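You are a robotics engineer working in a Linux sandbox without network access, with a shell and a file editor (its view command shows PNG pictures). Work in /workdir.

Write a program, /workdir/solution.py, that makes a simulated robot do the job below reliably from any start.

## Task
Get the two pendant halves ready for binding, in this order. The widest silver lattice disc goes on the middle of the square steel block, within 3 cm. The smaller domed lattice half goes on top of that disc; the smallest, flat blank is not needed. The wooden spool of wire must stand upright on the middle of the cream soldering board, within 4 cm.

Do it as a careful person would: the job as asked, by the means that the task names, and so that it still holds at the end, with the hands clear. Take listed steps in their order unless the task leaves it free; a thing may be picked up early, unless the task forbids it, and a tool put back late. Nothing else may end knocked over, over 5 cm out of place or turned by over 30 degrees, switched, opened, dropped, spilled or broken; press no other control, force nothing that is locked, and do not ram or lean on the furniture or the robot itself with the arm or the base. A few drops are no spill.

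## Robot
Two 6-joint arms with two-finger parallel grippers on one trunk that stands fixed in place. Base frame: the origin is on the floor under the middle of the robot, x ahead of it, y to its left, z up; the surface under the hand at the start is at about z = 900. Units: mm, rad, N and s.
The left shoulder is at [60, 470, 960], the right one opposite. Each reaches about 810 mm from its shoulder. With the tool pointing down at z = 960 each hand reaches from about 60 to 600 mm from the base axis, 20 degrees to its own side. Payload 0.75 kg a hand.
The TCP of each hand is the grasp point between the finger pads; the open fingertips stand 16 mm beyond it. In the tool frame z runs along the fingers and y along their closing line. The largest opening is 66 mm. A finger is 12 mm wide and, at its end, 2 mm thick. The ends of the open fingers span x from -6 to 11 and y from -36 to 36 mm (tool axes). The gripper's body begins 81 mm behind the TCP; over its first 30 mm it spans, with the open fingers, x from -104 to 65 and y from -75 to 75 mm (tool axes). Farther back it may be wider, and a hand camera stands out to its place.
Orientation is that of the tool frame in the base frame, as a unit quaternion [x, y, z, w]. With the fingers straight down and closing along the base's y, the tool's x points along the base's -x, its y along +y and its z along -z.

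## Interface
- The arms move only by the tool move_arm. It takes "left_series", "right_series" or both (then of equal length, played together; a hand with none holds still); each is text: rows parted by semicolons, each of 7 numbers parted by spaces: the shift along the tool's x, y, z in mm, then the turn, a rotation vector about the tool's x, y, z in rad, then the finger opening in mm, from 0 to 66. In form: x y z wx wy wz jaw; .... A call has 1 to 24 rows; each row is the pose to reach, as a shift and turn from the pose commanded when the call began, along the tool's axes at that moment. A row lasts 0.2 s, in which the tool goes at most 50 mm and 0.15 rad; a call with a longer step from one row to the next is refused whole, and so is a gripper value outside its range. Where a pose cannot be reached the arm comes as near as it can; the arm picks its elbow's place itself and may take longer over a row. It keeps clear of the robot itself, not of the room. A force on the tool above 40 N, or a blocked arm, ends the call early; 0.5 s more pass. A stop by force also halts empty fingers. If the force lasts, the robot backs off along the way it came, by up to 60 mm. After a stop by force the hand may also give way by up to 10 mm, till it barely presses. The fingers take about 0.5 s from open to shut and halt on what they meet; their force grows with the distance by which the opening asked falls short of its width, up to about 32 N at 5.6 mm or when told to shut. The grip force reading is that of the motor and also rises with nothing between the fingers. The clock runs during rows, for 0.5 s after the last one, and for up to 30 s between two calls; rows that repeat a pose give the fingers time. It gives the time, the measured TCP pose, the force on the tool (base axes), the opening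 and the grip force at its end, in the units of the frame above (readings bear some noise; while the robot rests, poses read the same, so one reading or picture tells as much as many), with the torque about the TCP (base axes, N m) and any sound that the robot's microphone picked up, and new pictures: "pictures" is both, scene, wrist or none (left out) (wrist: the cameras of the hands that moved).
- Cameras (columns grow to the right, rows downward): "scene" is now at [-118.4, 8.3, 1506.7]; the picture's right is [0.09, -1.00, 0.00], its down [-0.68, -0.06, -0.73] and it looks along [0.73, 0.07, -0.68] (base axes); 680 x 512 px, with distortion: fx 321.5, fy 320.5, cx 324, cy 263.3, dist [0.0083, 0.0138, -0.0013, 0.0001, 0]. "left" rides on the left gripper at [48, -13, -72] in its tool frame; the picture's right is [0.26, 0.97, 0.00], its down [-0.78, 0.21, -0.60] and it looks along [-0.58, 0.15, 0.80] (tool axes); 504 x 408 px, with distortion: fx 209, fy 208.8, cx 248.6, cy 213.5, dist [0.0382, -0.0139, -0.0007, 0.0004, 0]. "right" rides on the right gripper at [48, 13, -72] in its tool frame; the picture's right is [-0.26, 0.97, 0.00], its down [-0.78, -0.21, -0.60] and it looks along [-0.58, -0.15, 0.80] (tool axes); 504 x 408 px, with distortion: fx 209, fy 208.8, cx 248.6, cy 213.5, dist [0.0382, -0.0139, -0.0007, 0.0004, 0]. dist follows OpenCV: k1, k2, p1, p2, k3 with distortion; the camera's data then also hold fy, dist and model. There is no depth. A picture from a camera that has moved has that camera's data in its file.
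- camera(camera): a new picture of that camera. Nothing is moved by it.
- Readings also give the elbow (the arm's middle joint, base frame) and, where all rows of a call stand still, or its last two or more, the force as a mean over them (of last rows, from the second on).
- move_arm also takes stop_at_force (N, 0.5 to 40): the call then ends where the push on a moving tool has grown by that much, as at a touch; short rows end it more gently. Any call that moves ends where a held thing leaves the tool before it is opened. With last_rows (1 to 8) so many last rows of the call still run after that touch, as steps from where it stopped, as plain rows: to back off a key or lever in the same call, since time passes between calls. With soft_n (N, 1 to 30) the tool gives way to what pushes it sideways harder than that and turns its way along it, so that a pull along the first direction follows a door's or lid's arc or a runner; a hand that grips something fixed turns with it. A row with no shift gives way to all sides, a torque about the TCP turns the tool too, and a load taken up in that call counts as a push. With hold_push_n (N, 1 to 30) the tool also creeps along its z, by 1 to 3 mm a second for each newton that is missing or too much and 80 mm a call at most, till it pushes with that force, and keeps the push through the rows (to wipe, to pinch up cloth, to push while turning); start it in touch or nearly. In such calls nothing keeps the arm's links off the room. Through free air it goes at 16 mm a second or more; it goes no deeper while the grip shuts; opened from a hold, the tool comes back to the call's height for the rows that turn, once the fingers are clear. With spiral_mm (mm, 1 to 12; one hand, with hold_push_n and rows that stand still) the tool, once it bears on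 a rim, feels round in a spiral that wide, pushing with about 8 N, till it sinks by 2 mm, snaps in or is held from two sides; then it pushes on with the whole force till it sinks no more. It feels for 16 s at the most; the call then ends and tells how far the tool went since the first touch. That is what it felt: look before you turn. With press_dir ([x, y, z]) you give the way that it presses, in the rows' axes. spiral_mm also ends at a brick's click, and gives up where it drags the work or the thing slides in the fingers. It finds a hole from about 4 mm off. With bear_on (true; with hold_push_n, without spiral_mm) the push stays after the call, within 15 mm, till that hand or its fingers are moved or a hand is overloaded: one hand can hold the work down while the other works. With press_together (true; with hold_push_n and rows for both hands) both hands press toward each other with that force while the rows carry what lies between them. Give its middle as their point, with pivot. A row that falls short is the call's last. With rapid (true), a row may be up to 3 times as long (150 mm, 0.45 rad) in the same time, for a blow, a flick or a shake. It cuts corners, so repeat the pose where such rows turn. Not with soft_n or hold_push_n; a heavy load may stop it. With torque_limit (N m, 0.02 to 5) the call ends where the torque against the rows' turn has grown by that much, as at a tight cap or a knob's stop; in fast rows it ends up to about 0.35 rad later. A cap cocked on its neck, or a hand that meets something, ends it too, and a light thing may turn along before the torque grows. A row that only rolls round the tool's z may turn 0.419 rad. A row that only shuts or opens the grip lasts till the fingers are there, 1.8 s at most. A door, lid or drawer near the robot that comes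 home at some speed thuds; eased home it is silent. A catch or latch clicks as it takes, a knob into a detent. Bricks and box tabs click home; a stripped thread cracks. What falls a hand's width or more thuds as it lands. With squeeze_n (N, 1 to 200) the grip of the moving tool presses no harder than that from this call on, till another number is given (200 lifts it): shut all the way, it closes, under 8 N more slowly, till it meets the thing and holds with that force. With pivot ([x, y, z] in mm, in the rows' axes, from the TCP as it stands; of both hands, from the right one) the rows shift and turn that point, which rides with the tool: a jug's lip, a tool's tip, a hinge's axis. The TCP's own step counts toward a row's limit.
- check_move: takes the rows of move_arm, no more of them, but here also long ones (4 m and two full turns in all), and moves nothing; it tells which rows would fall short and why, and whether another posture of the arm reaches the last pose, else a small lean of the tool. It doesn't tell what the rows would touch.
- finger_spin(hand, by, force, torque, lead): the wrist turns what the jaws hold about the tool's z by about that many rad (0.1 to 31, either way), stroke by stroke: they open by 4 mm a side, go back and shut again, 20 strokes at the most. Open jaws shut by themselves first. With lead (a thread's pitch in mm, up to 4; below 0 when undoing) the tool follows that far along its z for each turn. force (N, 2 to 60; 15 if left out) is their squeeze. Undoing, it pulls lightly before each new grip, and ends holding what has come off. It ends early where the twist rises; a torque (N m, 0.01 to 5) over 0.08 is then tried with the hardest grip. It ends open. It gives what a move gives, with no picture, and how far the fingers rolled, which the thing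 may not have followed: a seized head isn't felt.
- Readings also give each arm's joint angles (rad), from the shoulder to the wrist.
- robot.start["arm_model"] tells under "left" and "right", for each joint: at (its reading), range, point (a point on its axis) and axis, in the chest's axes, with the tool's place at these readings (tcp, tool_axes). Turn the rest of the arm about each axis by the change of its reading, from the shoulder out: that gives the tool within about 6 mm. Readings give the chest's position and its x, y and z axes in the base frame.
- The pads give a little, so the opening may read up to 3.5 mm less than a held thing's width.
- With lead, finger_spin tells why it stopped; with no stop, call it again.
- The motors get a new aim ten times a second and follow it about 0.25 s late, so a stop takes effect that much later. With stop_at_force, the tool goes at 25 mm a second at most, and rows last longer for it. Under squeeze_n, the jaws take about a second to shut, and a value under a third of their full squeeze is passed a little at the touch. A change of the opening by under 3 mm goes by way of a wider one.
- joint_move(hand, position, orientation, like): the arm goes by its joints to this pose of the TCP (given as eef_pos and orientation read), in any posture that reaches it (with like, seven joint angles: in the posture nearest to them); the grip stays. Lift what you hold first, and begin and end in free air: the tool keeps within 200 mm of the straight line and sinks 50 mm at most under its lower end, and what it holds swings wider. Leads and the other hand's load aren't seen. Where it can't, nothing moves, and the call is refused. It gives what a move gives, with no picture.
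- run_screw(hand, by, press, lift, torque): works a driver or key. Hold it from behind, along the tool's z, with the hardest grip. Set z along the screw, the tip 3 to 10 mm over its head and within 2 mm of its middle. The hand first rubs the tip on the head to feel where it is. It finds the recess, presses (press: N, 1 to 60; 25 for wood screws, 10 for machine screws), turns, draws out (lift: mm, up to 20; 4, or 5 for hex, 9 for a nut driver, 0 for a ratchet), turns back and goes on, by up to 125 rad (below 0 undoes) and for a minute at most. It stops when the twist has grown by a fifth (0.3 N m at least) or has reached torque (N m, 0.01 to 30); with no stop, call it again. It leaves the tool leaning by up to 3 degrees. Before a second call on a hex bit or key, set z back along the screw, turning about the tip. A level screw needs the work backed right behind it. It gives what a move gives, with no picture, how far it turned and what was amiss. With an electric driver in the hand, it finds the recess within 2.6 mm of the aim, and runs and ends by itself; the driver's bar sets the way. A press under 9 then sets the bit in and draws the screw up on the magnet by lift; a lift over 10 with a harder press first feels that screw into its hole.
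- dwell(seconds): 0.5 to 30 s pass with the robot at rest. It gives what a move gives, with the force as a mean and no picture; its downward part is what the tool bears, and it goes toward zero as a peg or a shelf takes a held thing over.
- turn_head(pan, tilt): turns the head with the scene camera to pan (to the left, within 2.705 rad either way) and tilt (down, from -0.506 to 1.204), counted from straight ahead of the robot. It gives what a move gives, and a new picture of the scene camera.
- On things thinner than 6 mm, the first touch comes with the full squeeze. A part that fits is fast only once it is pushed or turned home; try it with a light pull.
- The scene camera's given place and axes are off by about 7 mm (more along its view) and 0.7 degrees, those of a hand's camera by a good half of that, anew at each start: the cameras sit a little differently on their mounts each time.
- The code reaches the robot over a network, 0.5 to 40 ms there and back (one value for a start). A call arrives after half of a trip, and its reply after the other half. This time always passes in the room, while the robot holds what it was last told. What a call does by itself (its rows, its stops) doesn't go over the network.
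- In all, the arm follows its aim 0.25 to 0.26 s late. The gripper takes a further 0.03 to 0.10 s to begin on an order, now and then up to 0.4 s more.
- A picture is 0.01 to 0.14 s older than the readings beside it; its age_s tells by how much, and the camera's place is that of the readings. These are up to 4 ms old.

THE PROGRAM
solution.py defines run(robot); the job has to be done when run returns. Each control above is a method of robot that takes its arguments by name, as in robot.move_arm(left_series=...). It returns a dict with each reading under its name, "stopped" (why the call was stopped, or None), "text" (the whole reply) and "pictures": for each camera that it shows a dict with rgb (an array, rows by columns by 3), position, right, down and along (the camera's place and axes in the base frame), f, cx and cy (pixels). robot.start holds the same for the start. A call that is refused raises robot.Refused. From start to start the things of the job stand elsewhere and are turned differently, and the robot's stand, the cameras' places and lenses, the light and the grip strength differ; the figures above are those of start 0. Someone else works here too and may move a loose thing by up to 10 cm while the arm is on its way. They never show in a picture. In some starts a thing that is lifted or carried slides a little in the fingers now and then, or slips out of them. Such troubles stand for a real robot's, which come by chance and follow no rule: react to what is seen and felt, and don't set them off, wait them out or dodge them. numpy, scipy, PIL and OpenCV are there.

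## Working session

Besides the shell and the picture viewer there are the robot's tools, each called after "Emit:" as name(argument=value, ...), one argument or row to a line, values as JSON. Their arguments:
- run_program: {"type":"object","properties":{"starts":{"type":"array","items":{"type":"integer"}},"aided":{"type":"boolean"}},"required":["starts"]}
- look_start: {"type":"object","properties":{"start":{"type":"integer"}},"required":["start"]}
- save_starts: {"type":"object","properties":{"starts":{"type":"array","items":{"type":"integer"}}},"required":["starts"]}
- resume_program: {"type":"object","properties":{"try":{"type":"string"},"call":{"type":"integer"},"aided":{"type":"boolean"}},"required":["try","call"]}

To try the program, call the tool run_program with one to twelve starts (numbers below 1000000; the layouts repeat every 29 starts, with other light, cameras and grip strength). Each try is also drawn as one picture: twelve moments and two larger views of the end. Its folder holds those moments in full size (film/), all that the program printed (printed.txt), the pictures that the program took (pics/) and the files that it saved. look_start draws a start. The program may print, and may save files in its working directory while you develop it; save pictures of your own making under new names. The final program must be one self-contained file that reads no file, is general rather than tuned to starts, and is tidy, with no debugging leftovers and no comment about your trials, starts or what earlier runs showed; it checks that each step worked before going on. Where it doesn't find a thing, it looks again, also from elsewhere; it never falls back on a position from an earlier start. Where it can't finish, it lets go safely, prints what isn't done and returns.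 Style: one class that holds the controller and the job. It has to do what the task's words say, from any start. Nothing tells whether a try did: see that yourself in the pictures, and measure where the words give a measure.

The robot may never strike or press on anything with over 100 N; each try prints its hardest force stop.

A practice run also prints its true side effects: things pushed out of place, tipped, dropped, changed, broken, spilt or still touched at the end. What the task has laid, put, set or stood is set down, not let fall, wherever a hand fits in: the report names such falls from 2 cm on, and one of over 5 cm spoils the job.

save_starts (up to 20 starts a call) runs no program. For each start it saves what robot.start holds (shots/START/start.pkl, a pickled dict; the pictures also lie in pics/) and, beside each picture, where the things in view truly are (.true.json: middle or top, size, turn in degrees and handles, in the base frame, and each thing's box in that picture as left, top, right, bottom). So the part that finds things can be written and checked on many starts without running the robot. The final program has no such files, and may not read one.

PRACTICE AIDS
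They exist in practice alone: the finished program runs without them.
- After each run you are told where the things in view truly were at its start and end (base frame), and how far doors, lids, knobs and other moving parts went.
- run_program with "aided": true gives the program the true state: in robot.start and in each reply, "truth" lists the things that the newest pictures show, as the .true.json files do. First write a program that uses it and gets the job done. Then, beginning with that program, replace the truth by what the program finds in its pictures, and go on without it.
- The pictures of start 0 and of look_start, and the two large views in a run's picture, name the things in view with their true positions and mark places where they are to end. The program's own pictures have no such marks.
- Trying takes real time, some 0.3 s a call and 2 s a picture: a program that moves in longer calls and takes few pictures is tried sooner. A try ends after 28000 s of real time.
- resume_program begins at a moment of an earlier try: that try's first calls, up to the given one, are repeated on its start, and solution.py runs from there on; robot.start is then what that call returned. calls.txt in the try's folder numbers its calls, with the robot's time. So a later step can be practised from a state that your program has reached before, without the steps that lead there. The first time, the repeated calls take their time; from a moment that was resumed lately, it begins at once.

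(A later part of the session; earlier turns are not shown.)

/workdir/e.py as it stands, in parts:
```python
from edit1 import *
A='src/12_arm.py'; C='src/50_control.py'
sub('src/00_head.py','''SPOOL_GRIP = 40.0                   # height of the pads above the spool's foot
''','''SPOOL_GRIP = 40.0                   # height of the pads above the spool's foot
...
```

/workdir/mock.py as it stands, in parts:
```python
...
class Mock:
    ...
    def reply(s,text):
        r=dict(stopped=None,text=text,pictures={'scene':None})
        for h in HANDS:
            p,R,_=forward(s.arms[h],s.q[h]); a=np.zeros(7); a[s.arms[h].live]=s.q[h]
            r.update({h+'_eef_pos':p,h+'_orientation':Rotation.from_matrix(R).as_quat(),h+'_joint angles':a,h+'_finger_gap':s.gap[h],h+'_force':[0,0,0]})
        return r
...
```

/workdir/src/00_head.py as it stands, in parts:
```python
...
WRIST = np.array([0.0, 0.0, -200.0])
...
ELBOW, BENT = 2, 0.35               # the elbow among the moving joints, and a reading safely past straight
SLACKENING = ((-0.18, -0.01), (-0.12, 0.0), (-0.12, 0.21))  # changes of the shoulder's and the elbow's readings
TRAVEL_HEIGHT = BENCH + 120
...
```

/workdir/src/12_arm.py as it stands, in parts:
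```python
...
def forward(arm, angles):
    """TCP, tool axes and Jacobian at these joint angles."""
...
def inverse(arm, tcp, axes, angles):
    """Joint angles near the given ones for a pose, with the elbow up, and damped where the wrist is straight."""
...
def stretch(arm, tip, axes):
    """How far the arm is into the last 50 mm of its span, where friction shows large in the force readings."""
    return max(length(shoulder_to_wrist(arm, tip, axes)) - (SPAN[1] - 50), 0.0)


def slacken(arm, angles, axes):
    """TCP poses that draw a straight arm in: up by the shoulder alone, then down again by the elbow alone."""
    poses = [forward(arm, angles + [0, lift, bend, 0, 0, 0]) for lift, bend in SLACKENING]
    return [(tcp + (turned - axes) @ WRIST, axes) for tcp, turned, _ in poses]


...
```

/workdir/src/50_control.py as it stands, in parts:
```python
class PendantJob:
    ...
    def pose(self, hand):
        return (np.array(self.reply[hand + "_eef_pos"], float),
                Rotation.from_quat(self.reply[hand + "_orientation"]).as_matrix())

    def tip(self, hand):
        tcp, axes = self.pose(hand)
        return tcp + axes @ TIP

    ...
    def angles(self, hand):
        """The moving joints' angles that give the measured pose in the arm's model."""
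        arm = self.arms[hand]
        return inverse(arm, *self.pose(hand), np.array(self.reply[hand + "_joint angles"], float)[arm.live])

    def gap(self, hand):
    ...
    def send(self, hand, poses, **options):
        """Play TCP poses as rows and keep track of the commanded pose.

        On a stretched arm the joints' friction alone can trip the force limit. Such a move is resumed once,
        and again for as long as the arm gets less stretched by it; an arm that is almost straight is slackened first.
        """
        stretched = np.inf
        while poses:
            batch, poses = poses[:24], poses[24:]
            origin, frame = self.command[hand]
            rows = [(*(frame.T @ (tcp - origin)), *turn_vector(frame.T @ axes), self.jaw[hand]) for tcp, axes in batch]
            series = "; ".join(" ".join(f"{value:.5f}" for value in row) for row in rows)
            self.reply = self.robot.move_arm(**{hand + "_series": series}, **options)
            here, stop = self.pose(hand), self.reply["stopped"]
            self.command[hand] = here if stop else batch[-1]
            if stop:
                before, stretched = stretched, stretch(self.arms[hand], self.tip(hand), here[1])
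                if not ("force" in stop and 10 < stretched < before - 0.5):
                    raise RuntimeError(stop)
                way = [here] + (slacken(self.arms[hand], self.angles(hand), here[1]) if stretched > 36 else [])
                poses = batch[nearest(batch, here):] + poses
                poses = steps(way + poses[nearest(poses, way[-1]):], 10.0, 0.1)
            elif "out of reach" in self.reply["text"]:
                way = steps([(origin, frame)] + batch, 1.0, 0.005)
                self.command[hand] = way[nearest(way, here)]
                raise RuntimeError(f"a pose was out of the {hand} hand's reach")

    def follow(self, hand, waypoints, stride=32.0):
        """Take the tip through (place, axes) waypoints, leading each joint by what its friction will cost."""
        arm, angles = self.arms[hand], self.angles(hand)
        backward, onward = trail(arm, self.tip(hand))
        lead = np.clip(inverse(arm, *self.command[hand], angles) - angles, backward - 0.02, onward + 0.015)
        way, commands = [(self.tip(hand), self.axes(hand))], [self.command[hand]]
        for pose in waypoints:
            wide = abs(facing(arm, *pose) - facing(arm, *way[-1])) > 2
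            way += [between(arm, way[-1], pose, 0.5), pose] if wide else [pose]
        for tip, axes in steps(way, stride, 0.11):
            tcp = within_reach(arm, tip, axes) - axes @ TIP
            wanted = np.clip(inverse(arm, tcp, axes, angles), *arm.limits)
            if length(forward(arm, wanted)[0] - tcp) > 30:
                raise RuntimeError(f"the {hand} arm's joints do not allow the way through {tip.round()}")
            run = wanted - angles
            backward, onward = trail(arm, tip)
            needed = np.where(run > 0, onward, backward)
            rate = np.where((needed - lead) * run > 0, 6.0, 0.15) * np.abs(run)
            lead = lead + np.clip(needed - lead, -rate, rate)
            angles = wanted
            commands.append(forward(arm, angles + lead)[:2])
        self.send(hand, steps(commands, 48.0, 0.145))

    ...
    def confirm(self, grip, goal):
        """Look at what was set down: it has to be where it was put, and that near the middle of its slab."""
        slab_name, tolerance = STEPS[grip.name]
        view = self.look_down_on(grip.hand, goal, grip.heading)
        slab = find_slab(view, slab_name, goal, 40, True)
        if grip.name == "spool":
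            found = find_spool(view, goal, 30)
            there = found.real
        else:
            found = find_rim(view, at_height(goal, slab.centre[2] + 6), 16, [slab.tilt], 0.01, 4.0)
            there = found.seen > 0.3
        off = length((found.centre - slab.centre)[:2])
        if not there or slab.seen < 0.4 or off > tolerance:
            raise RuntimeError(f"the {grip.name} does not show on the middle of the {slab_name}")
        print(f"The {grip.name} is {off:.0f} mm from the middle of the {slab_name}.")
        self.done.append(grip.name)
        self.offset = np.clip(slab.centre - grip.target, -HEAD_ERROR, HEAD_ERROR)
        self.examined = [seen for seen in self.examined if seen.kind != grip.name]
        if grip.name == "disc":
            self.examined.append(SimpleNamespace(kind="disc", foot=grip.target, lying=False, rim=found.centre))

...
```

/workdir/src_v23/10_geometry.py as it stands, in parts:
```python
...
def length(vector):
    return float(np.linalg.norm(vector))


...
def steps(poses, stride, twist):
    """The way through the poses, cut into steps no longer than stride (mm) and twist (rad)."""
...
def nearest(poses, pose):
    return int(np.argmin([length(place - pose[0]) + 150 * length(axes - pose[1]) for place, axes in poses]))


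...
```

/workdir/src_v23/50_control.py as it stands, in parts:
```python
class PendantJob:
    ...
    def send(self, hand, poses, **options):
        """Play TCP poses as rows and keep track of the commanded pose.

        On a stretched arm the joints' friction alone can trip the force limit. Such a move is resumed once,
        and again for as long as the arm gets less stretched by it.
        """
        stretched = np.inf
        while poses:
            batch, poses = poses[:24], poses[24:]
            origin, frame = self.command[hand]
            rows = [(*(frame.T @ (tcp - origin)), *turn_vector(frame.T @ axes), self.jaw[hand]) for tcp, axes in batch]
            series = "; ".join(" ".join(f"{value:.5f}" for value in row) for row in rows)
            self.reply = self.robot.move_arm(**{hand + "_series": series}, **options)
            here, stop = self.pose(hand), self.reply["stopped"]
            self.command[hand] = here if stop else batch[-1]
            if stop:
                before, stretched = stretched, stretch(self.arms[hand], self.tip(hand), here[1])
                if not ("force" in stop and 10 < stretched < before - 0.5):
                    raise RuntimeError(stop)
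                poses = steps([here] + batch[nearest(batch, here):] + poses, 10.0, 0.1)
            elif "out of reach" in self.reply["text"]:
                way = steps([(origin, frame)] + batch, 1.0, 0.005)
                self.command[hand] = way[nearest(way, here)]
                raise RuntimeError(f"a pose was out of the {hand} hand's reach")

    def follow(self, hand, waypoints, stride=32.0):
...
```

```bash
cd /workdir && cat hook_res.py; cat dev2.py; cat t74.py; cat brief.sh; ls runs | tail -20
```

```text
MODEL={'left': {'at': [1.04179, 0.16912, 0.0, 1.2158, 0.00209, 1.76837, 1.04022], 'range': [[-3.05433, 3.05433], [-1.81514, 1.22173], [0.0, 0.0], [0.03491, 3.10669], [-3.05433, 3.05433], [-1.8326, 2.19911], [-3.05433, 3.05433]], 'point': [[60.0, 470.0, -48.0], [60.0, 470.0, 0.0], [60.0, 470.0, 0.0], [115.1, 375.7, 285.7], [214.3, 206.0, 322.7], [263.9, 121.2, 341.1], [263.1, 122.1, 236.4]], 'axis': [[0.0, 0.0, -1.0], [0.8633, 0.5046, 0.0], [0.0, 0.0, 0.0], [0.8633, 0.5046, 0.0], [-0.4959, 0.8485, -0.1848], [0.8635, 0.5043, -0.0021], [0.0076, -0.009, 0.9999]], 'slides': [False, False, False, False, False, False, False], 'tcp': [262.4, 123.0, 141.4], 'tool_axes': [[-1.0, 0.0013, 0.0069], [0.0013, 1.0, 0.009], [-0.0068, 0.009, -0.9999]]}, 'right': {'at': [1.04685, 0.28658, 0.0, 0.95225, 0.00175, 1.9169, 1.04475], 'range': [[-3.05433, 3.05433], [-1.81514, 1.22173], [0.0, 0.0], [0.03491, 3.10669], [-3.05433, 3.05433], [-1.8326, 2.19911], [-3.05433, 3.05433]], 'point': [[60.0, -470.0, -48.1], [60.0, -470.0, 0.0], [60.0, -470.0, 0.0], [131.0, -347.1, 270.9], [225.6, -183.4, 336.1], [272.9, -101.5, 368.7], [272.0, -102.7, 264.0]], 'axis': [[0.0, 0.0, 1.0], [-0.8659, 0.5003, 0.0], [0.0, 0.0, 0.0], [-0.8659, 0.5003, 0.0], [0.4729, 0.8186, 0.326], [-0.8662, 0.4998, 0.0016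], [-0.0084, -0.0114, -0.9999]], 'slides': [False, False, False, False, False, False, False], 'tcp': [271.3, -103.8, 169.0], 'tool_axes': [[-1.0, -0.0018, 0.0076], [-0.0019, 0.9999, -0.0113], [-0.0076, -0.0114, -0.9999]]}}
_run=run
def run(robot):
    robot.start.setdefault('arm_model',MODEL); _run(robot)
def hook(j,R):
    global ROUNDS; ROUNDS=3
    j.done=['disc','dome']; j.offset=np.array([0.,0,0])


import pickle, traceback, inspect, builtins
np.set_printoptions(precision=1,suppress=True,linewidth=200)
DBG=[]
def dbg(*a): DBG.append(' '.join(str(x) for x in a))
def print(*a): dbg('PRINT',*a); builtins.print(*a)
NAMES={'disc':'part-formed pendant half','dome':'finished pendant half','spool':'binding wire spool','block':'steel bench block','board':'soldering board'}
class Rec:
    def __init__(s,robot):
        s.r=robot; s.start=robot.start; s.Refused=robot.Refused; s.log=[('start',{},robot.start)]; s.T={}; s.job=None; s.upd(robot.start)
    def upd(s,r):
        for th in r.get('truth') or []:
            if 'centre' in th and 'size' in th:
                old=s.T.get(th['name']); s.T[th['name']]=th
                if old and 'ring' not in th['name'].split() and (length(np.array(old['centre'])-th['centre'])>2.5 or abs(old.get('tilt',0)-th.get('tilt',0))>2): dbg('      T',th['name'][:9],th['centre'],th.get('tilt'))
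    def __getattr__(s,n):
        def f(**kw):
            st=[fr.function for fr in inspect.stack(0)[1:8] if fr.function not in('send','attempt','run','advance','hand_view','pick_up','put_down','<lambda>','w')]
            tag='/'.join(st[:3][::-1]); r=getattr(s.r,n)(**kw)
            if n=='move_arm':
                h='left' if 'left_series' in kw else 'right'; R=Rotation.from_quat(r[h+'_orientation']).as_matrix()
                dbg(' ',len(s.log),tag,h[0],np.array(r[h+'_eef_pos'])+R@TIP,'F',r[h+'_force'],r[h+'_finger_gap'])
            s.upd(r)
            s.log.append((n+':'+tag,dict(kw=kw,reply=s.job.reply if n=='camera' else None,cmd=dict(s.job.command),T=dict(s.T)),r)); return r
        return f
def spy(name,show):
    g=globals()[name]
    def w(*a,**k):
        r=g(*a,**k); dbg('   *',name,show(r)); return r
    globals()[name]=w
def run(robot):
    DBG.clear(); R=Rec(robot); j=R.job=PendantJob(R)
    fit=lambda r:f'{r.centre} tilt {np.degrees(r.tilt)} seen {r.seen:.2f} score {getattr(r,"score",0):.2f}'+(f' dip {r.dip:.2f} {r.axis}' if hasattr(r,'dip') else '')
    for n in('find_rim','find_slab','find_spool'): spy(n,fit)
    spy('bowl_depth',lambda r:f'{r[0]} {r[1]:.2f}'); spy('calibrate_mount',lambda r:r and f'{r.eye} {r.contrast:.2f}')
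    spy('plan_grip',lambda g:g and f'{g.name} {g.hand} cost - lean {g.lean:.2f} head {g.heading:.2f} {g.last_heading:.2f}')
    spy('plan_lying_grip',lambda g:g and f'{g.hand} lean {g.lean:.2f} head {g.heading:.2f}')
    spy('plan_carry',lambda w:f'top {max(p[2] for p,_ in w):.0f} first {w[0][0]} mid {w[len(w)//2][0]} end {w[-1][0]}')
    spy('read_scene',lambda S:' '.join(f'{"Y" if t.lying else k}{t.foot.astype(int)}{"+" if t.clear else "-"}{t.rank:.1f}' for k,T in(('S',S.spools),('L',S.lattices)) for t in T))
    hv=j.hand_view
    def hand_view(h,reply=None):
        v=hv(h,reply); R.log[-1][1]['cam']=(v.eye,v.axes); dbg(' ',len(R.log)-1,'picture'); return v
    j.hand_view=hand_view
    try:
        globals().get('hook',lambda *a:None)(j,R); j.run()
    except Exception: dbg(traceback.format_exc()); builtins.print(traceback.format_exc()[-300:])
    finally: pickle.dump(R.log,open('log.pkl','wb')); open('debug.txt','w').write('\n'.join(DBG)+'\n')
from show import *
L=loadlog(sys.argv[1]); np.set_printoptions(precision=2)
for i,(tag,x,r) in enumerate(L):
  for h in HANDS:
    if h+'_series' in x.get('kw',{}):
        arm=make_arm(L[0][2],h); R=Rotation.from_quat(r[h+'_orientation']).as_matrix(); tip=np.array(r[h+'_eef_pos'])+R@TIP; sp=length(shoulder_to_wrist(arm,tip,R))
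        if sp>580 or r['stopped'] or 'carry' in tag: print(i,h[0],tag[9:27],tip.round().astype(int),'ln',round(np.arccos(-R[2,2]),2),'sp',round(sp),np.round(r[h+'_force']).astype(int),round(r[h+'_finger_gap']),'STOP' if r['stopped'] else '')
#!/bin/bash
# brief.sh run start from to
awk -v a=$3 -v b=$4 '{ if ($1 ~ /^[0-9]+$/) n=$1; if (n>=a && n<=b) print }' runs/$(printf %03d $1)_start$2/debug.txt | grep -v -e "park/" -e "picture" -e "tilt \[-\?0\. *-\?0\.\]" -e "tilt \[ 0\. -0\.\]" -e calibrate -e plan_carry | sed 's/  */ /g; s/\/follow//; s/\/nudge//; s/\.[0-9]\([], ]\)/\1/g; s/surround_//; s/\[ /[/g' | cut -c1-${5:-130}
039_start217
039_start218
039_start219
040_start213
040_start215
041_start220
041_start221
041_start222
041_start223
041_start224
041_start225
041_start226
041_start227
041_start228
041_start229
041_start230
041_start242
042_start226
043_start226
044_start226
```

```bash
cd /workdir && python3 t74.py 42:226 | head -70; echo; python3 t74.py 44:226 | head -50
```

```text
9 l examine_spool/foll [672  22 994] ln 1.12 sp 582 [-27  18  -2] 66 
11 l surround_spool/rea [681  11 944] ln 1.15 sp 582 [-14  10   3] 66 
12 l surround_spool/rea [680  11 938] ln 1.14 sp 583 [-24  21   0] 66 
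13 l surround_spool/rea [678   9 938] ln 1.13 sp 583 [-7  6 -5] 66 
14 l surround_spool/rea [694   4 916] ln 1.13 sp 596 [-31  24   0] 66 
15 l surround_spool/rea [694   4 916] ln 1.12 sp 597 [ 13 -11   0] 66 STOP
16 l surround_spool/rea [695  -2 933] ln 1.15 sp 600 [-29  23   0] 66 
17 l grasp/set_jaw [695  -3 932] ln 1.15 sp 600 [-14  13   1] 31 
18 l carry/reach/follow [692  -1 948] ln 1.15 sp 599 [-27  22   0] 31 STOP
19 l carry/reach/follow [691  -2 954] ln 1.16 sp 599 [-24  18  -2] 31 STOP
20 l recover/set_jaw [691  -2 955] ln 1.16 sp 598 [-17  13  -1] 31 
21 l put_back/sink/nudg [692  -3 957] ln 1.17 sp 599 [-32  24  -2] 31 
22 l put_back/sink/nudg [693  -3 955] ln 1.17 sp 600 [-11   8   3] 31 
23 l put_back/sink/nudg [693  -3 952] ln 1.17 sp 599 [ 8 -6  5] 31 
24 l put_back/sink/nudg [694  -3 950] ln 1.18 sp 599 [ 8 -6  6] 31 
25 l put_back/sink/nudg [694  -3 943] ln 1.17 sp 599 [-14  10   3] 31 
26 l put_back/sink/nudg [695  -2 942] ln 1.18 sp 598 [-1  1  5] 31 
27 l put_back/sink/nudg [695  -2 936] ln 1.17 sp 598 [ 8 -8  6] 31 
28 l put_back/sink/nudg [696  -2 935] ln 1.17 sp 598 [ 8 -7  5] 31 
29 l put_back/sink/nudg [696  -2 935] ln 1.18 sp 598 [ 8 -5  5] 31 
30 l put_back/sink/nudg [696  -2 933] ln 1.18 sp 598 [ 14 -10   8] 31 
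31 l put_back/sink/nudg [696  -2 933] ln 1.18 sp 598 [ 17 -14   6] 31 
32 l put_back/sink/nudg [696  -3 933] ln 1.19 sp 597 [ 30 -23   6] 31 
33 l put_back/sink/nudg [696  -3 932] ln 1.19 sp 597 [ 30 -24   7] 31 
34 l put_back/sink/nudg [696  -3 933] ln 1.2 sp 596 [ 30 -22   7] 31 
35 l put_back/sink/nudg [695  -2 933] ln 1.18 sp 596 [-14  11   0] 31 
36 l put_back/release/s [695  -1 932] ln 1.18 sp 596 [ 6 -6  4] 66 
37 l release/reach/foll [691   1 928] ln 1.17 sp 591 [-28  23   0] 66 STOP
38 l release/reach/foll [690   1 926] ln 1.17 sp 591 [ 2 -2  1] 66 STOP
39 l survey/park/follow [ 683    6 1028] ln 1.18 sp 600 [ -2   1 -10] 66 
46 l examine_spool/foll [ 675   23 1012] ln 1.15 sp 584 [-28  19  -4] 66 
48 l surround_spool/rea [683  13 954] ln 1.16 sp 584 [-26  21   0] 66 
49 l surround_spool/rea [685  13 950] ln 1.16 sp 584 [-26  21  -1] 66 
50 l surround_spool/rea [699   5 937] ln 1.15 sp 599 [-31  23  -1] 66 
51 l surround_spool/rea [698   3 934] ln 1.15 sp 600 [-29  24   1] 66 
52 l grasp/set_jaw [697   1 934] ln 1.15 sp 600 [-22  17  -1] 31 
53 l carry/reach/follow [695   3 968] ln 1.17 sp 600 [-2  1  0] 26 STOP
54 l carry/reach/follow [694   3 972] ln 1.17 sp 600 [ 25 -19  -1] 0 
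55 l carry/reach/follow [694   2 971] ln 1.17 sp 600 [-10   7  -2] 0 STOP
56 l carry/reach/follow [696   3 964] ln 1.17 sp 599 [-9  6  2] 0 
57 l carry/reach/follow [695   3 958] ln 1.16 sp 600 [-30  23  -3] 0 
58 l recover/set_jaw [695   2 958] ln 1.16 sp 601 [-28  22  -1] 0 
59 l survey/park/follow [692   3 974] ln 1.16 sp 600 [-13  10   2] 0 STOP
60 l survey/park/follow [691   3 973] ln 1.16 sp 599 [ 5 -6  4] 0 STOP
61 l survey/park/follow [689   4 987] ln 1.17 sp 599 [-28  22  -4] 0 STOP
62 l survey/park/follow [ 685    6 1009] ln 1.17 sp 599 [-25  21  -3] 0 STOP
63 l survey/park/follow [680  13 993] ln 1.13 sp 593 [-29  23  -5] 58 STOP
64 l survey/park/follow [678  14 986] ln 1.11 sp 591 [-14  12  -2] 66 STOP
65 l survey/park/follow [677  14 990] ln 1.11 sp 591 [-15  11  -3] 66 STOP

9 l examine_spool/foll [672  22 994] ln 1.12 sp 582 [-27  20  -3] 66 
11 l surround_spool/rea [690   6 928] ln 1.11 sp 596 [-30  25   0] 66 
12 l surround_spool/rea [689   4 920] ln 1.09 sp 597 [-24  21   1] 66 
13 l surround_spool/rea [691   3 933] ln 1.11 sp 599 [-6  4  2] 66 
14 l surround_spool/rea [697   4 922] ln 1.14 sp 599 [-28  21   2] 66 
15 l surround_spool/rea [696   3 920] ln 1.13 sp 599 [-10   8   2] 66 
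16 l surround_spool/rea [693   1 917] ln 1.12 sp 599 [ 3 -2  2] 66 
17 l survey/park/follow [691   1 938] ln 1.13 sp 598 [ 4 -3  5] 66 STOP
18 l survey/park/follow [686   5 930] ln 1.09 sp 596 [-27  20   2] 66 STOP
19 l survey/park/follow [683   7 930] ln 1.07 sp 595 [ 4 -4  4] 66 STOP
20 l survey/park/follow [679  10 930] ln 1.05 sp 593 [-17  12   1] 66 STOP
21 l survey/park/follow [675  12 936] ln 1.03 sp 592 [ 7 -5  5] 66 STOP
22 l survey/park/follow [670  16 936] ln 1.0 sp 590 [-28  21   0] 66 STOP
23 l survey/park/follow [665  19 936] ln 0.98 sp 588 [-28  19  -2] 66 STOP
25 l survey/park/follow [ 675    6 1035] ln 1.16 sp 599 [ 1 -1  2] 66 STOP
26 l survey/park/follow [ 670   11 1026] ln 1.13 sp 594 [-30  22  -7] 66 STOP
27 l survey/park/follow [ 665   15 1028] ln 1.1 sp 592 [-23  17  -3] 66 STOP
28 l survey/park/follow [ 660   18 1030] ln 1.08 sp 591 [-28  21  -6] 66 STOP
29 l survey/park/follow [ 656   21 1032] ln 1.07 sp 589 [-1  0  4] 66 STOP
30 l survey/park/follow [ 651   25 1034] ln 1.04 sp 588 [-4  2  3] 66 STOP
32 l survey/park/follow [ 656   27 1042] ln 1.1 sp 583 [-27  20  -6] 66 STOP
33 l survey/park/follow [ 658   23 1040] ln 1.11 sp 585 [-8  5  0] 66 STOP
```

```bash
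cd /workdir && python3 - <<'E'
import re
def sub(f,a,b):
    s=open(f).read(); assert s.count(a)==1,(f,a); open(f,'w').write(s.replace(a,b))
sub('src/00_head.py',"SLACKENING = ((-0.18, -0.01), (-0.12, 0.0), (-0.12, 0.21))  # changes of the shoulder's and the elbow's readings",
 "SLACKENING = ((0, 0), (-0.24, -0.02), (-0.18, 0.0), (-0.17, 0.34))  # changes of the shoulder's and elbow's readings")
sub('src/12_arm.py','''def slacken(arm, angles, axes):
    """TCP poses that draw a straight arm in: up by the shoulder alone, then down again by the elbow alone."""
    poses = [forward(arm, angles + [0, lift, bend, 0, 0, 0]) for lift, bend in SLACKENING]
    return [(tcp + (turned - axes) @ WRIST, axes) for tcp, turned, _ in poses]
''','''def slacken(arm, angles, start):
    """TCP poses that draw a straight arm in: up by the shoulder alone, then down again by the elbow alone."""
    changes = np.vstack([np.linspace(a, b, 9) for a, b in zip(SLACKENING[:-1], SLACKENING[1:])])
    poses = [forward(arm, angles + [0, lift, bend, 0, 0, 0]) for lift, bend in changes]
    wrists = [tcp + axes @ WRIST for tcp, axes, _ in poses]
    return [(start[0] + wrist - wrists[0], start[1]) for wrist in wrists]
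''')
sub('src/50_control.py','''        """The moving joints' angles that give the measured pose in the arm's model."""
        arm = self.arms[hand]
        return inverse(arm, *self.pose(hand), np.array(self.reply[hand + "_joint angles"], float)[arm.live])
''','''        return np.array(self.reply[hand + "_joint angles"], float)[self.arms[hand].live]
''')
sub('src/50_control.py','''                way = [here] + (slacken(self.arms[hand], self.angles(hand), here[1]) if stretched > 36 else [])
''','''                way = slacken(self.arms[hand], self.angles(hand), here) if stretched > 36 else [here]
''')
sub('src/50_control.py','''        arm, angles = self.arms[hand], self.angles(hand)
        backward''','''        arm = self.arms[hand]
        angles = inverse(arm, *self.pose(hand), self.angles(hand))
        backward''')
E
bash build.sh dev2.py hook_res.py
```

```text
unused ['NAMES', 'hook'] long []
missing attrs [] unused methods []
```

Emit:
resume_program(
  try="041_start226",
  call=89,
  aided=true,
)

```text
start 226: the program ran to its end; ended at 208 s after 28 calls; force stops 6, the hardest at 40 N; side effects: none; picture: runs/045_start226/film.png
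truly, at the start (base frame, mm): part-formed pendant half middle [335.0, 153.0, 902.0], turned -178.0 degrees; steel bench block top [563.0, 192.0, 920.0], turned -14.0 degrees; finished pendant half middle [379.0, 62.0, 904.0], turned -80.0 degrees; binding wire spool middle [628.0, -28.0, 925.0], turned 42.0 degrees; soldering board top [352.0, -102.0, 914.0], turned -16.0 degrees; soldering board middle [352.0, -102.0, 907.0], turned -14.0 degrees; steel bench block middle [563.0, 192.0, 910.0], turned -8.0 degrees; medium doming die middle [560.0, 320.0, 926.0], turned -90.0 degrees; silver ring middle [578.0, -263.0, 906.0], turned -90.0 degrees; silver ring middle [570.0, -287.0, 906.0], turned -90.0 degrees; parts dish middle [590.0, -280.0, 909.0], turned -90.0 degrees; silver ring middle [602.0, -263.0, 906.0], turned -90.0 degrees; silver ring middle [590.0, -301.0, 906.0], turned -90.0 degrees; silver ring middle [610.0, -286.0, 906.0], turned -90.0 degrees
truly, at the end (base frame, mm): part-formed pendant half middle [565.0, 190.0, 922.0], turned -149.0 degrees; steel bench block top [563.0, 192.0, 920.0], turned -14.0 degrees; finished pendant half middle [567.0, 193.0, 926.0], turned -58.0 degrees; binding wire spool middle [704.0, 0.0, 925.0], turned 41.0 degrees; soldering board top [352.0, -102.0, 914.0], turned -16.0 degrees; nail brush middle [512.0, -750.0, 917.0], turned -90.0 degrees; smallest ball punch middle [560.0, 724.0, 950.0], turned -90.0 degrees; slim ball punch middle [560.0, 672.0, 951.0], turned -90.0 degrees; smaller ball punch middle [560.0, 620.0, 952.0], turned -90.0 degrees; small ball punch middle [560.0, 568.0, 953.0], turned -90.0 degrees; punch rack middle [560.0, 620.0, 920.0], turned -90.0 degrees; medium ball punch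 middle [560.0, 516.0, 955.0], turned -90.0 degrees
truly, parts that move: gas knob turns from 0 (shut) to 90 (open) degrees: 0 at the start, 0 to 0 on the way, 0 at the end; spark button slides from 0 (shut) to 5 (open) mm: -0 at the start, -0 to -0 on the way, -0 at the end; chain-nose pliers handle turns from 0 (shut) to 28 (open) degrees: 0 at the start, 0 to 0 on the way, 0 at the end
Trouble: the fingers do not reach around the spool.
Trouble: stopped in row 14 (left hand): the force on the tool passed its limit at 40 N (the readings are from after the stop); the commanded pose is now the measured one.
Trouble: stopped in row 7 (left hand): the force on the tool passed its limit at 40 N (the readings are from after the stop); the commanded pose is now the measured one.
Not done: placing the spool
```

```bash
cd /workdir && cp final_v23.py solution.py; python3 t74.py 45:226 | head -70
```

```text
9 l examine_spool/foll [672  22 995] ln 1.13 sp 582 [-27  19  -3] 66 
11 l surround_spool/rea [690   5 929] ln 1.11 sp 596 [-30  24  -1] 66 
12 l surround_spool/rea [690   5 921] ln 1.1 sp 598 [-17  14   1] 66 
13 l surround_spool/rea [690   2 930] ln 1.11 sp 599 [-10   7  -6] 66 
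14 l surround_spool/rea [698   5 922] ln 1.14 sp 599 [-18  14   2] 66 
15 l surround_spool/rea [695   4 915] ln 1.12 sp 598 [-5  4 -2] 66 
16 l surround_spool/rea [692   1 916] ln 1.11 sp 599 [-7  6 -3] 66 
17 l survey/park/follow [691   1 938] ln 1.13 sp 599 [ 6 -4  5] 66 STOP
18 l survey/park/follow [688   3 930] ln 1.09 sp 598 [ 16 -13   3] 66 STOP
19 l survey/park/follow [ 671   17 1019] ln 1.08 sp 598 [ 11 -10   7] 66 STOP
20 l survey/park/follow [ 665   23 1007] ln 1.03 sp 594 [-31  24  -8] 66 STOP
21 l survey/park/follow [ 657   29 1024] ln 1.01 sp 593 [ 5 -5  4] 66 STOP
22 l survey/park/follow [ 643   45 1018] ln 0.94 sp 583 [-25  18  -5] 66 STOP
```

```bash
cd /workdir && cp src_v23/*.py src/ && python3 - <<'E'
def sub(f,a,b):
    s=open(f).read(); assert s.count(a)==1,(f,a); open(f,'w').write(s.replace(a,b))
f='src/50_control.py'
sub(f,'''        if grip.name == "disc":
            self.examined.append(''','''        self.examined = [seen for seen in self.examined if seen.kind != grip.name]
        if grip.name == "disc":
            self.examined.append(''')
sub(f,"and again for as long as the arm gets less stretched by it.","and again for as long as that brings it nearer to its end.")
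sub(f,"        stretched = np.inf\n","        remaining = np.inf\n")
sub(f,'''                before, stretched = stretched, stretch(self.arms[hand], self.tip(hand), here[1])
                if not ("force" in stop and 10 < stretched < before - 0.5):
                    raise RuntimeError(stop)
                poses = steps([here] + batch[nearest(batch, here):] + poses, 10.0, 0.1)
''','''                poses = steps([here] + batch[nearest(batch, here):] + poses, 10.0, 0.1)
                before, remaining = remaining, length(poses[-1][0] - here[0])
                stretched = stretch(self.arms[hand], self.tip(hand), here[1]) > 10
                if not ("force" in stop and stretched and remaining < before - 1):
                    raise RuntimeError(stop)
''')
E
bash build.sh dev2.py hook_res.py
```

```text
unused ['NAMES', 'hook'] long []
missing attrs [] unused methods []
```

Emit:
resume_program(
  try="041_start226",
  call=89,
  aided=true,
)

```text
start 226: the program ran to its end; ended at 231 s after 46 calls; force stops 15, the hardest at 40 N; side effects: none; picture: runs/046_start226/film.png
truly, at the start (base frame, mm): part-formed pendant half middle [335.0, 153.0, 902.0], turned -178.0 degrees; steel bench block top [563.0, 192.0, 920.0], turned -14.0 degrees; finished pendant half middle [379.0, 62.0, 904.0], turned -80.0 degrees; binding wire spool middle [628.0, -28.0, 925.0], turned 42.0 degrees; soldering board top [352.0, -102.0, 914.0], turned -16.0 degrees; soldering board middle [352.0, -102.0, 907.0], turned -14.0 degrees; steel bench block middle [563.0, 192.0, 910.0], turned -8.0 degrees; medium doming die middle [560.0, 320.0, 926.0], turned -90.0 degrees; silver ring middle [578.0, -263.0, 906.0], turned -90.0 degrees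; silver ring middle [570.0, -287.0, 906.0], turned -90.0 degrees; parts dish middle [590.0, -280.0, 909.0], turned -90.0 degrees; silver ring middle [602.0, -263.0, 906.0], turned -90.0 degrees; silver ring middle [590.0, -301.0, 906.0], turned -90.0 degrees; silver ring middle [610.0, -286.0, 906.0], turned -90.0 degrees
truly, at the end (base frame, mm): part-formed pendant half middle [565.0, 190.0, 922.0], turned -149.0 degrees; steel bench block top [563.0, 192.0, 920.0], turned -14.0 degrees; finished pendant half middle [567.0, 193.0, 926.0], turned -58.0 degrees; binding wire spool middle [706.0, 4.0, 925.0], turned 41.0 degrees; soldering board top [352.0, -102.0, 914.0], turned -16.0 degrees; chain-nose pliers handle middle [736.0, 105.0, 904.0], turned to 0.0 degrees (shut 0.0, open 28.0); chain-nose pliers middle [764.0, 104.0, 905.0], turned -76.0 degrees; blued steel bar middle [736.0, 159.0, 907.0], turned 89.0 degrees; large doming die middle [850.0, 50.0, 937.0], turned -90.0 degrees; swage block middle [782.0, 179.0, 926.0], turned 173.0 degrees; steel bench block middle [563.0, 192.0, 910.0], turned -8.0 degrees; large ball punch middle [889.0, -17.0, 916.0], turned -41.0 degrees; hand file middle [665.0, -275.0, 911.0], turned -86.0 degrees; largest ball punch middle [873.0, 182.0, 925.0], turned -27.0 degrees; bench hammer middle [959.0, 217.0, 910.0], turned -90.0 degrees; medium doming die middle [560.0, 320.0, 926.0], turned -90.0 degrees
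truly, parts that move: gas knob turns from 0 (shut) to 90 (open) degrees: 0 at the start, 0 to 0 on the way, 0 at the end; spark button slides from 0 (shut) to 5 (open) mm: -0 at the start, -0 to -0 on the way, -0 at the end; chain-nose pliers handle turns from 0 (shut) to 28 (open) degrees: 0 at the start, 0 to 0 on the way, 0 at the end
Trouble: the fingers do not reach around the spool.
Trouble: stopped in row 6 (left hand): the force on the tool passed its limit at 40 N (the readings are from after the stop); the commanded pose is now the measured one.
Trouble: stopped in row 1 (left hand): the force on the tool passed its limit at 40 N (the readings are from after the stop); the commanded pose is now the measured one.
Trouble: stopped in row 6 (left hand): the force on the tool passed its limit at 40 N (the readings are from after the stop); the commanded pose is now the measured one.
Not done: placing the spool
```

```bash
cd /workdir && cp final_v23.py solution.py; python3 t74.py 46:226 | head -70
```

```text
9 l examine_spool/foll [672  22 994] ln 1.12 sp 582 [-27  19  -3] 66 
11 l surround_spool/rea [692   5 926] ln 1.12 sp 596 [-30  25   0] 66 
12 l surround_spool/rea [691   3 920] ln 1.11 sp 598 [-31  25   0] 66 
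13 l surround_spool/rea [692   1 927] ln 1.12 sp 599 [-13  11   0] 66 
14 l surround_spool/rea [696   1 920] ln 1.14 sp 599 [-28  22   2] 66 
15 l surround_spool/rea [696   1 919] ln 1.14 sp 599 [-4  3  3] 66 
16 l surround_spool/rea [695   2 914] ln 1.13 sp 598 [-18  15   1] 66 
17 l survey/park/follow [693   2 930] ln 1.12 sp 598 [-22  17   2] 66 STOP
18 l survey/park/follow [ 679   10 1032] ln 1.16 sp 599 [ 24 -20   0] 66 
19 l survey/park/follow [ 673   18 1039] ln 1.15 sp 594 [-26  21  -8] 66 STOP
20 l survey/park/follow [ 669   19 1027] ln 1.11 sp 591 [-29  22  -7] 66 STOP
21 l survey/park/follow [ 667   22 1025] ln 1.11 sp 589 [-27  20  -5] 66 STOP
22 l survey/park/follow [ 666   24 1033] ln 1.12 sp 587 [-28  21  -8] 66 STOP
23 l survey/park/follow [ 664   25 1030] ln 1.11 sp 587 [-28  21  -7] 66 STOP
28 l sight_spool/look_d [ 614   59 1019] ln 0.8 sp 580 [-25  19  -8] 66 
30 l examine_spool/foll [ 673   20 1008] ln 1.15 sp 583 [-28  19  -3] 66 
32 l surround_spool/rea [680   8 948] ln 1.16 sp 584 [-26  22   0] 66 
33 l surround_spool/rea [698  -2 931] ln 1.15 sp 602 [-28  21   0] 66 
34 l surround_spool/rea [697  -4 933] ln 1.16 sp 602 [ 32 -24  -4] 66 
35 l surround_spool/rea [698  -3 944] ln 1.18 sp 602 [10 -9 -7] 66 
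36 l grasp/set_jaw [699  -3 946] ln 1.19 sp 602 [ 27 -21   3] 31 STOP
37 l grasp/set_jaw [697   0 952] ln 1.18 sp 599 [-4  3  2] 31 STOP
38 l grasp/set_jaw [697  -2 945] ln 1.18 sp 600 [ 20 -17   3] 31 STOP
39 l grasp/release/set_ [697  -2 944] ln 1.18 sp 600 [ 19 -14   2] 66 
40 l release/reach/foll [694   0 945] ln 1.18 sp 596 [-29  22  -2] 66 STOP
41 l release/reach/foll [695  -1 943] ln 1.18 sp 597 [-25  20  -3] 66 STOP
42 l survey/park/follow [ 684    7 1037] ln 1.21 sp 598 [ 25 -21   2] 66 
43 l survey/park/follow [ 681   11 1046] ln 1.21 sp 597 [-30  24  -8] 66 STOP
44 l survey/park/follow [ 677   15 1029] ln 1.17 sp 591 [-30  23  -7] 66 STOP
45 l survey/park/follow [ 674   18 1033] ln 1.17 sp 589 [-28  21  -6] 66 STOP
46 l survey/park/follow [ 674   19 1035] ln 1.17 sp 590 [-27  21  -6] 66 STOP
```

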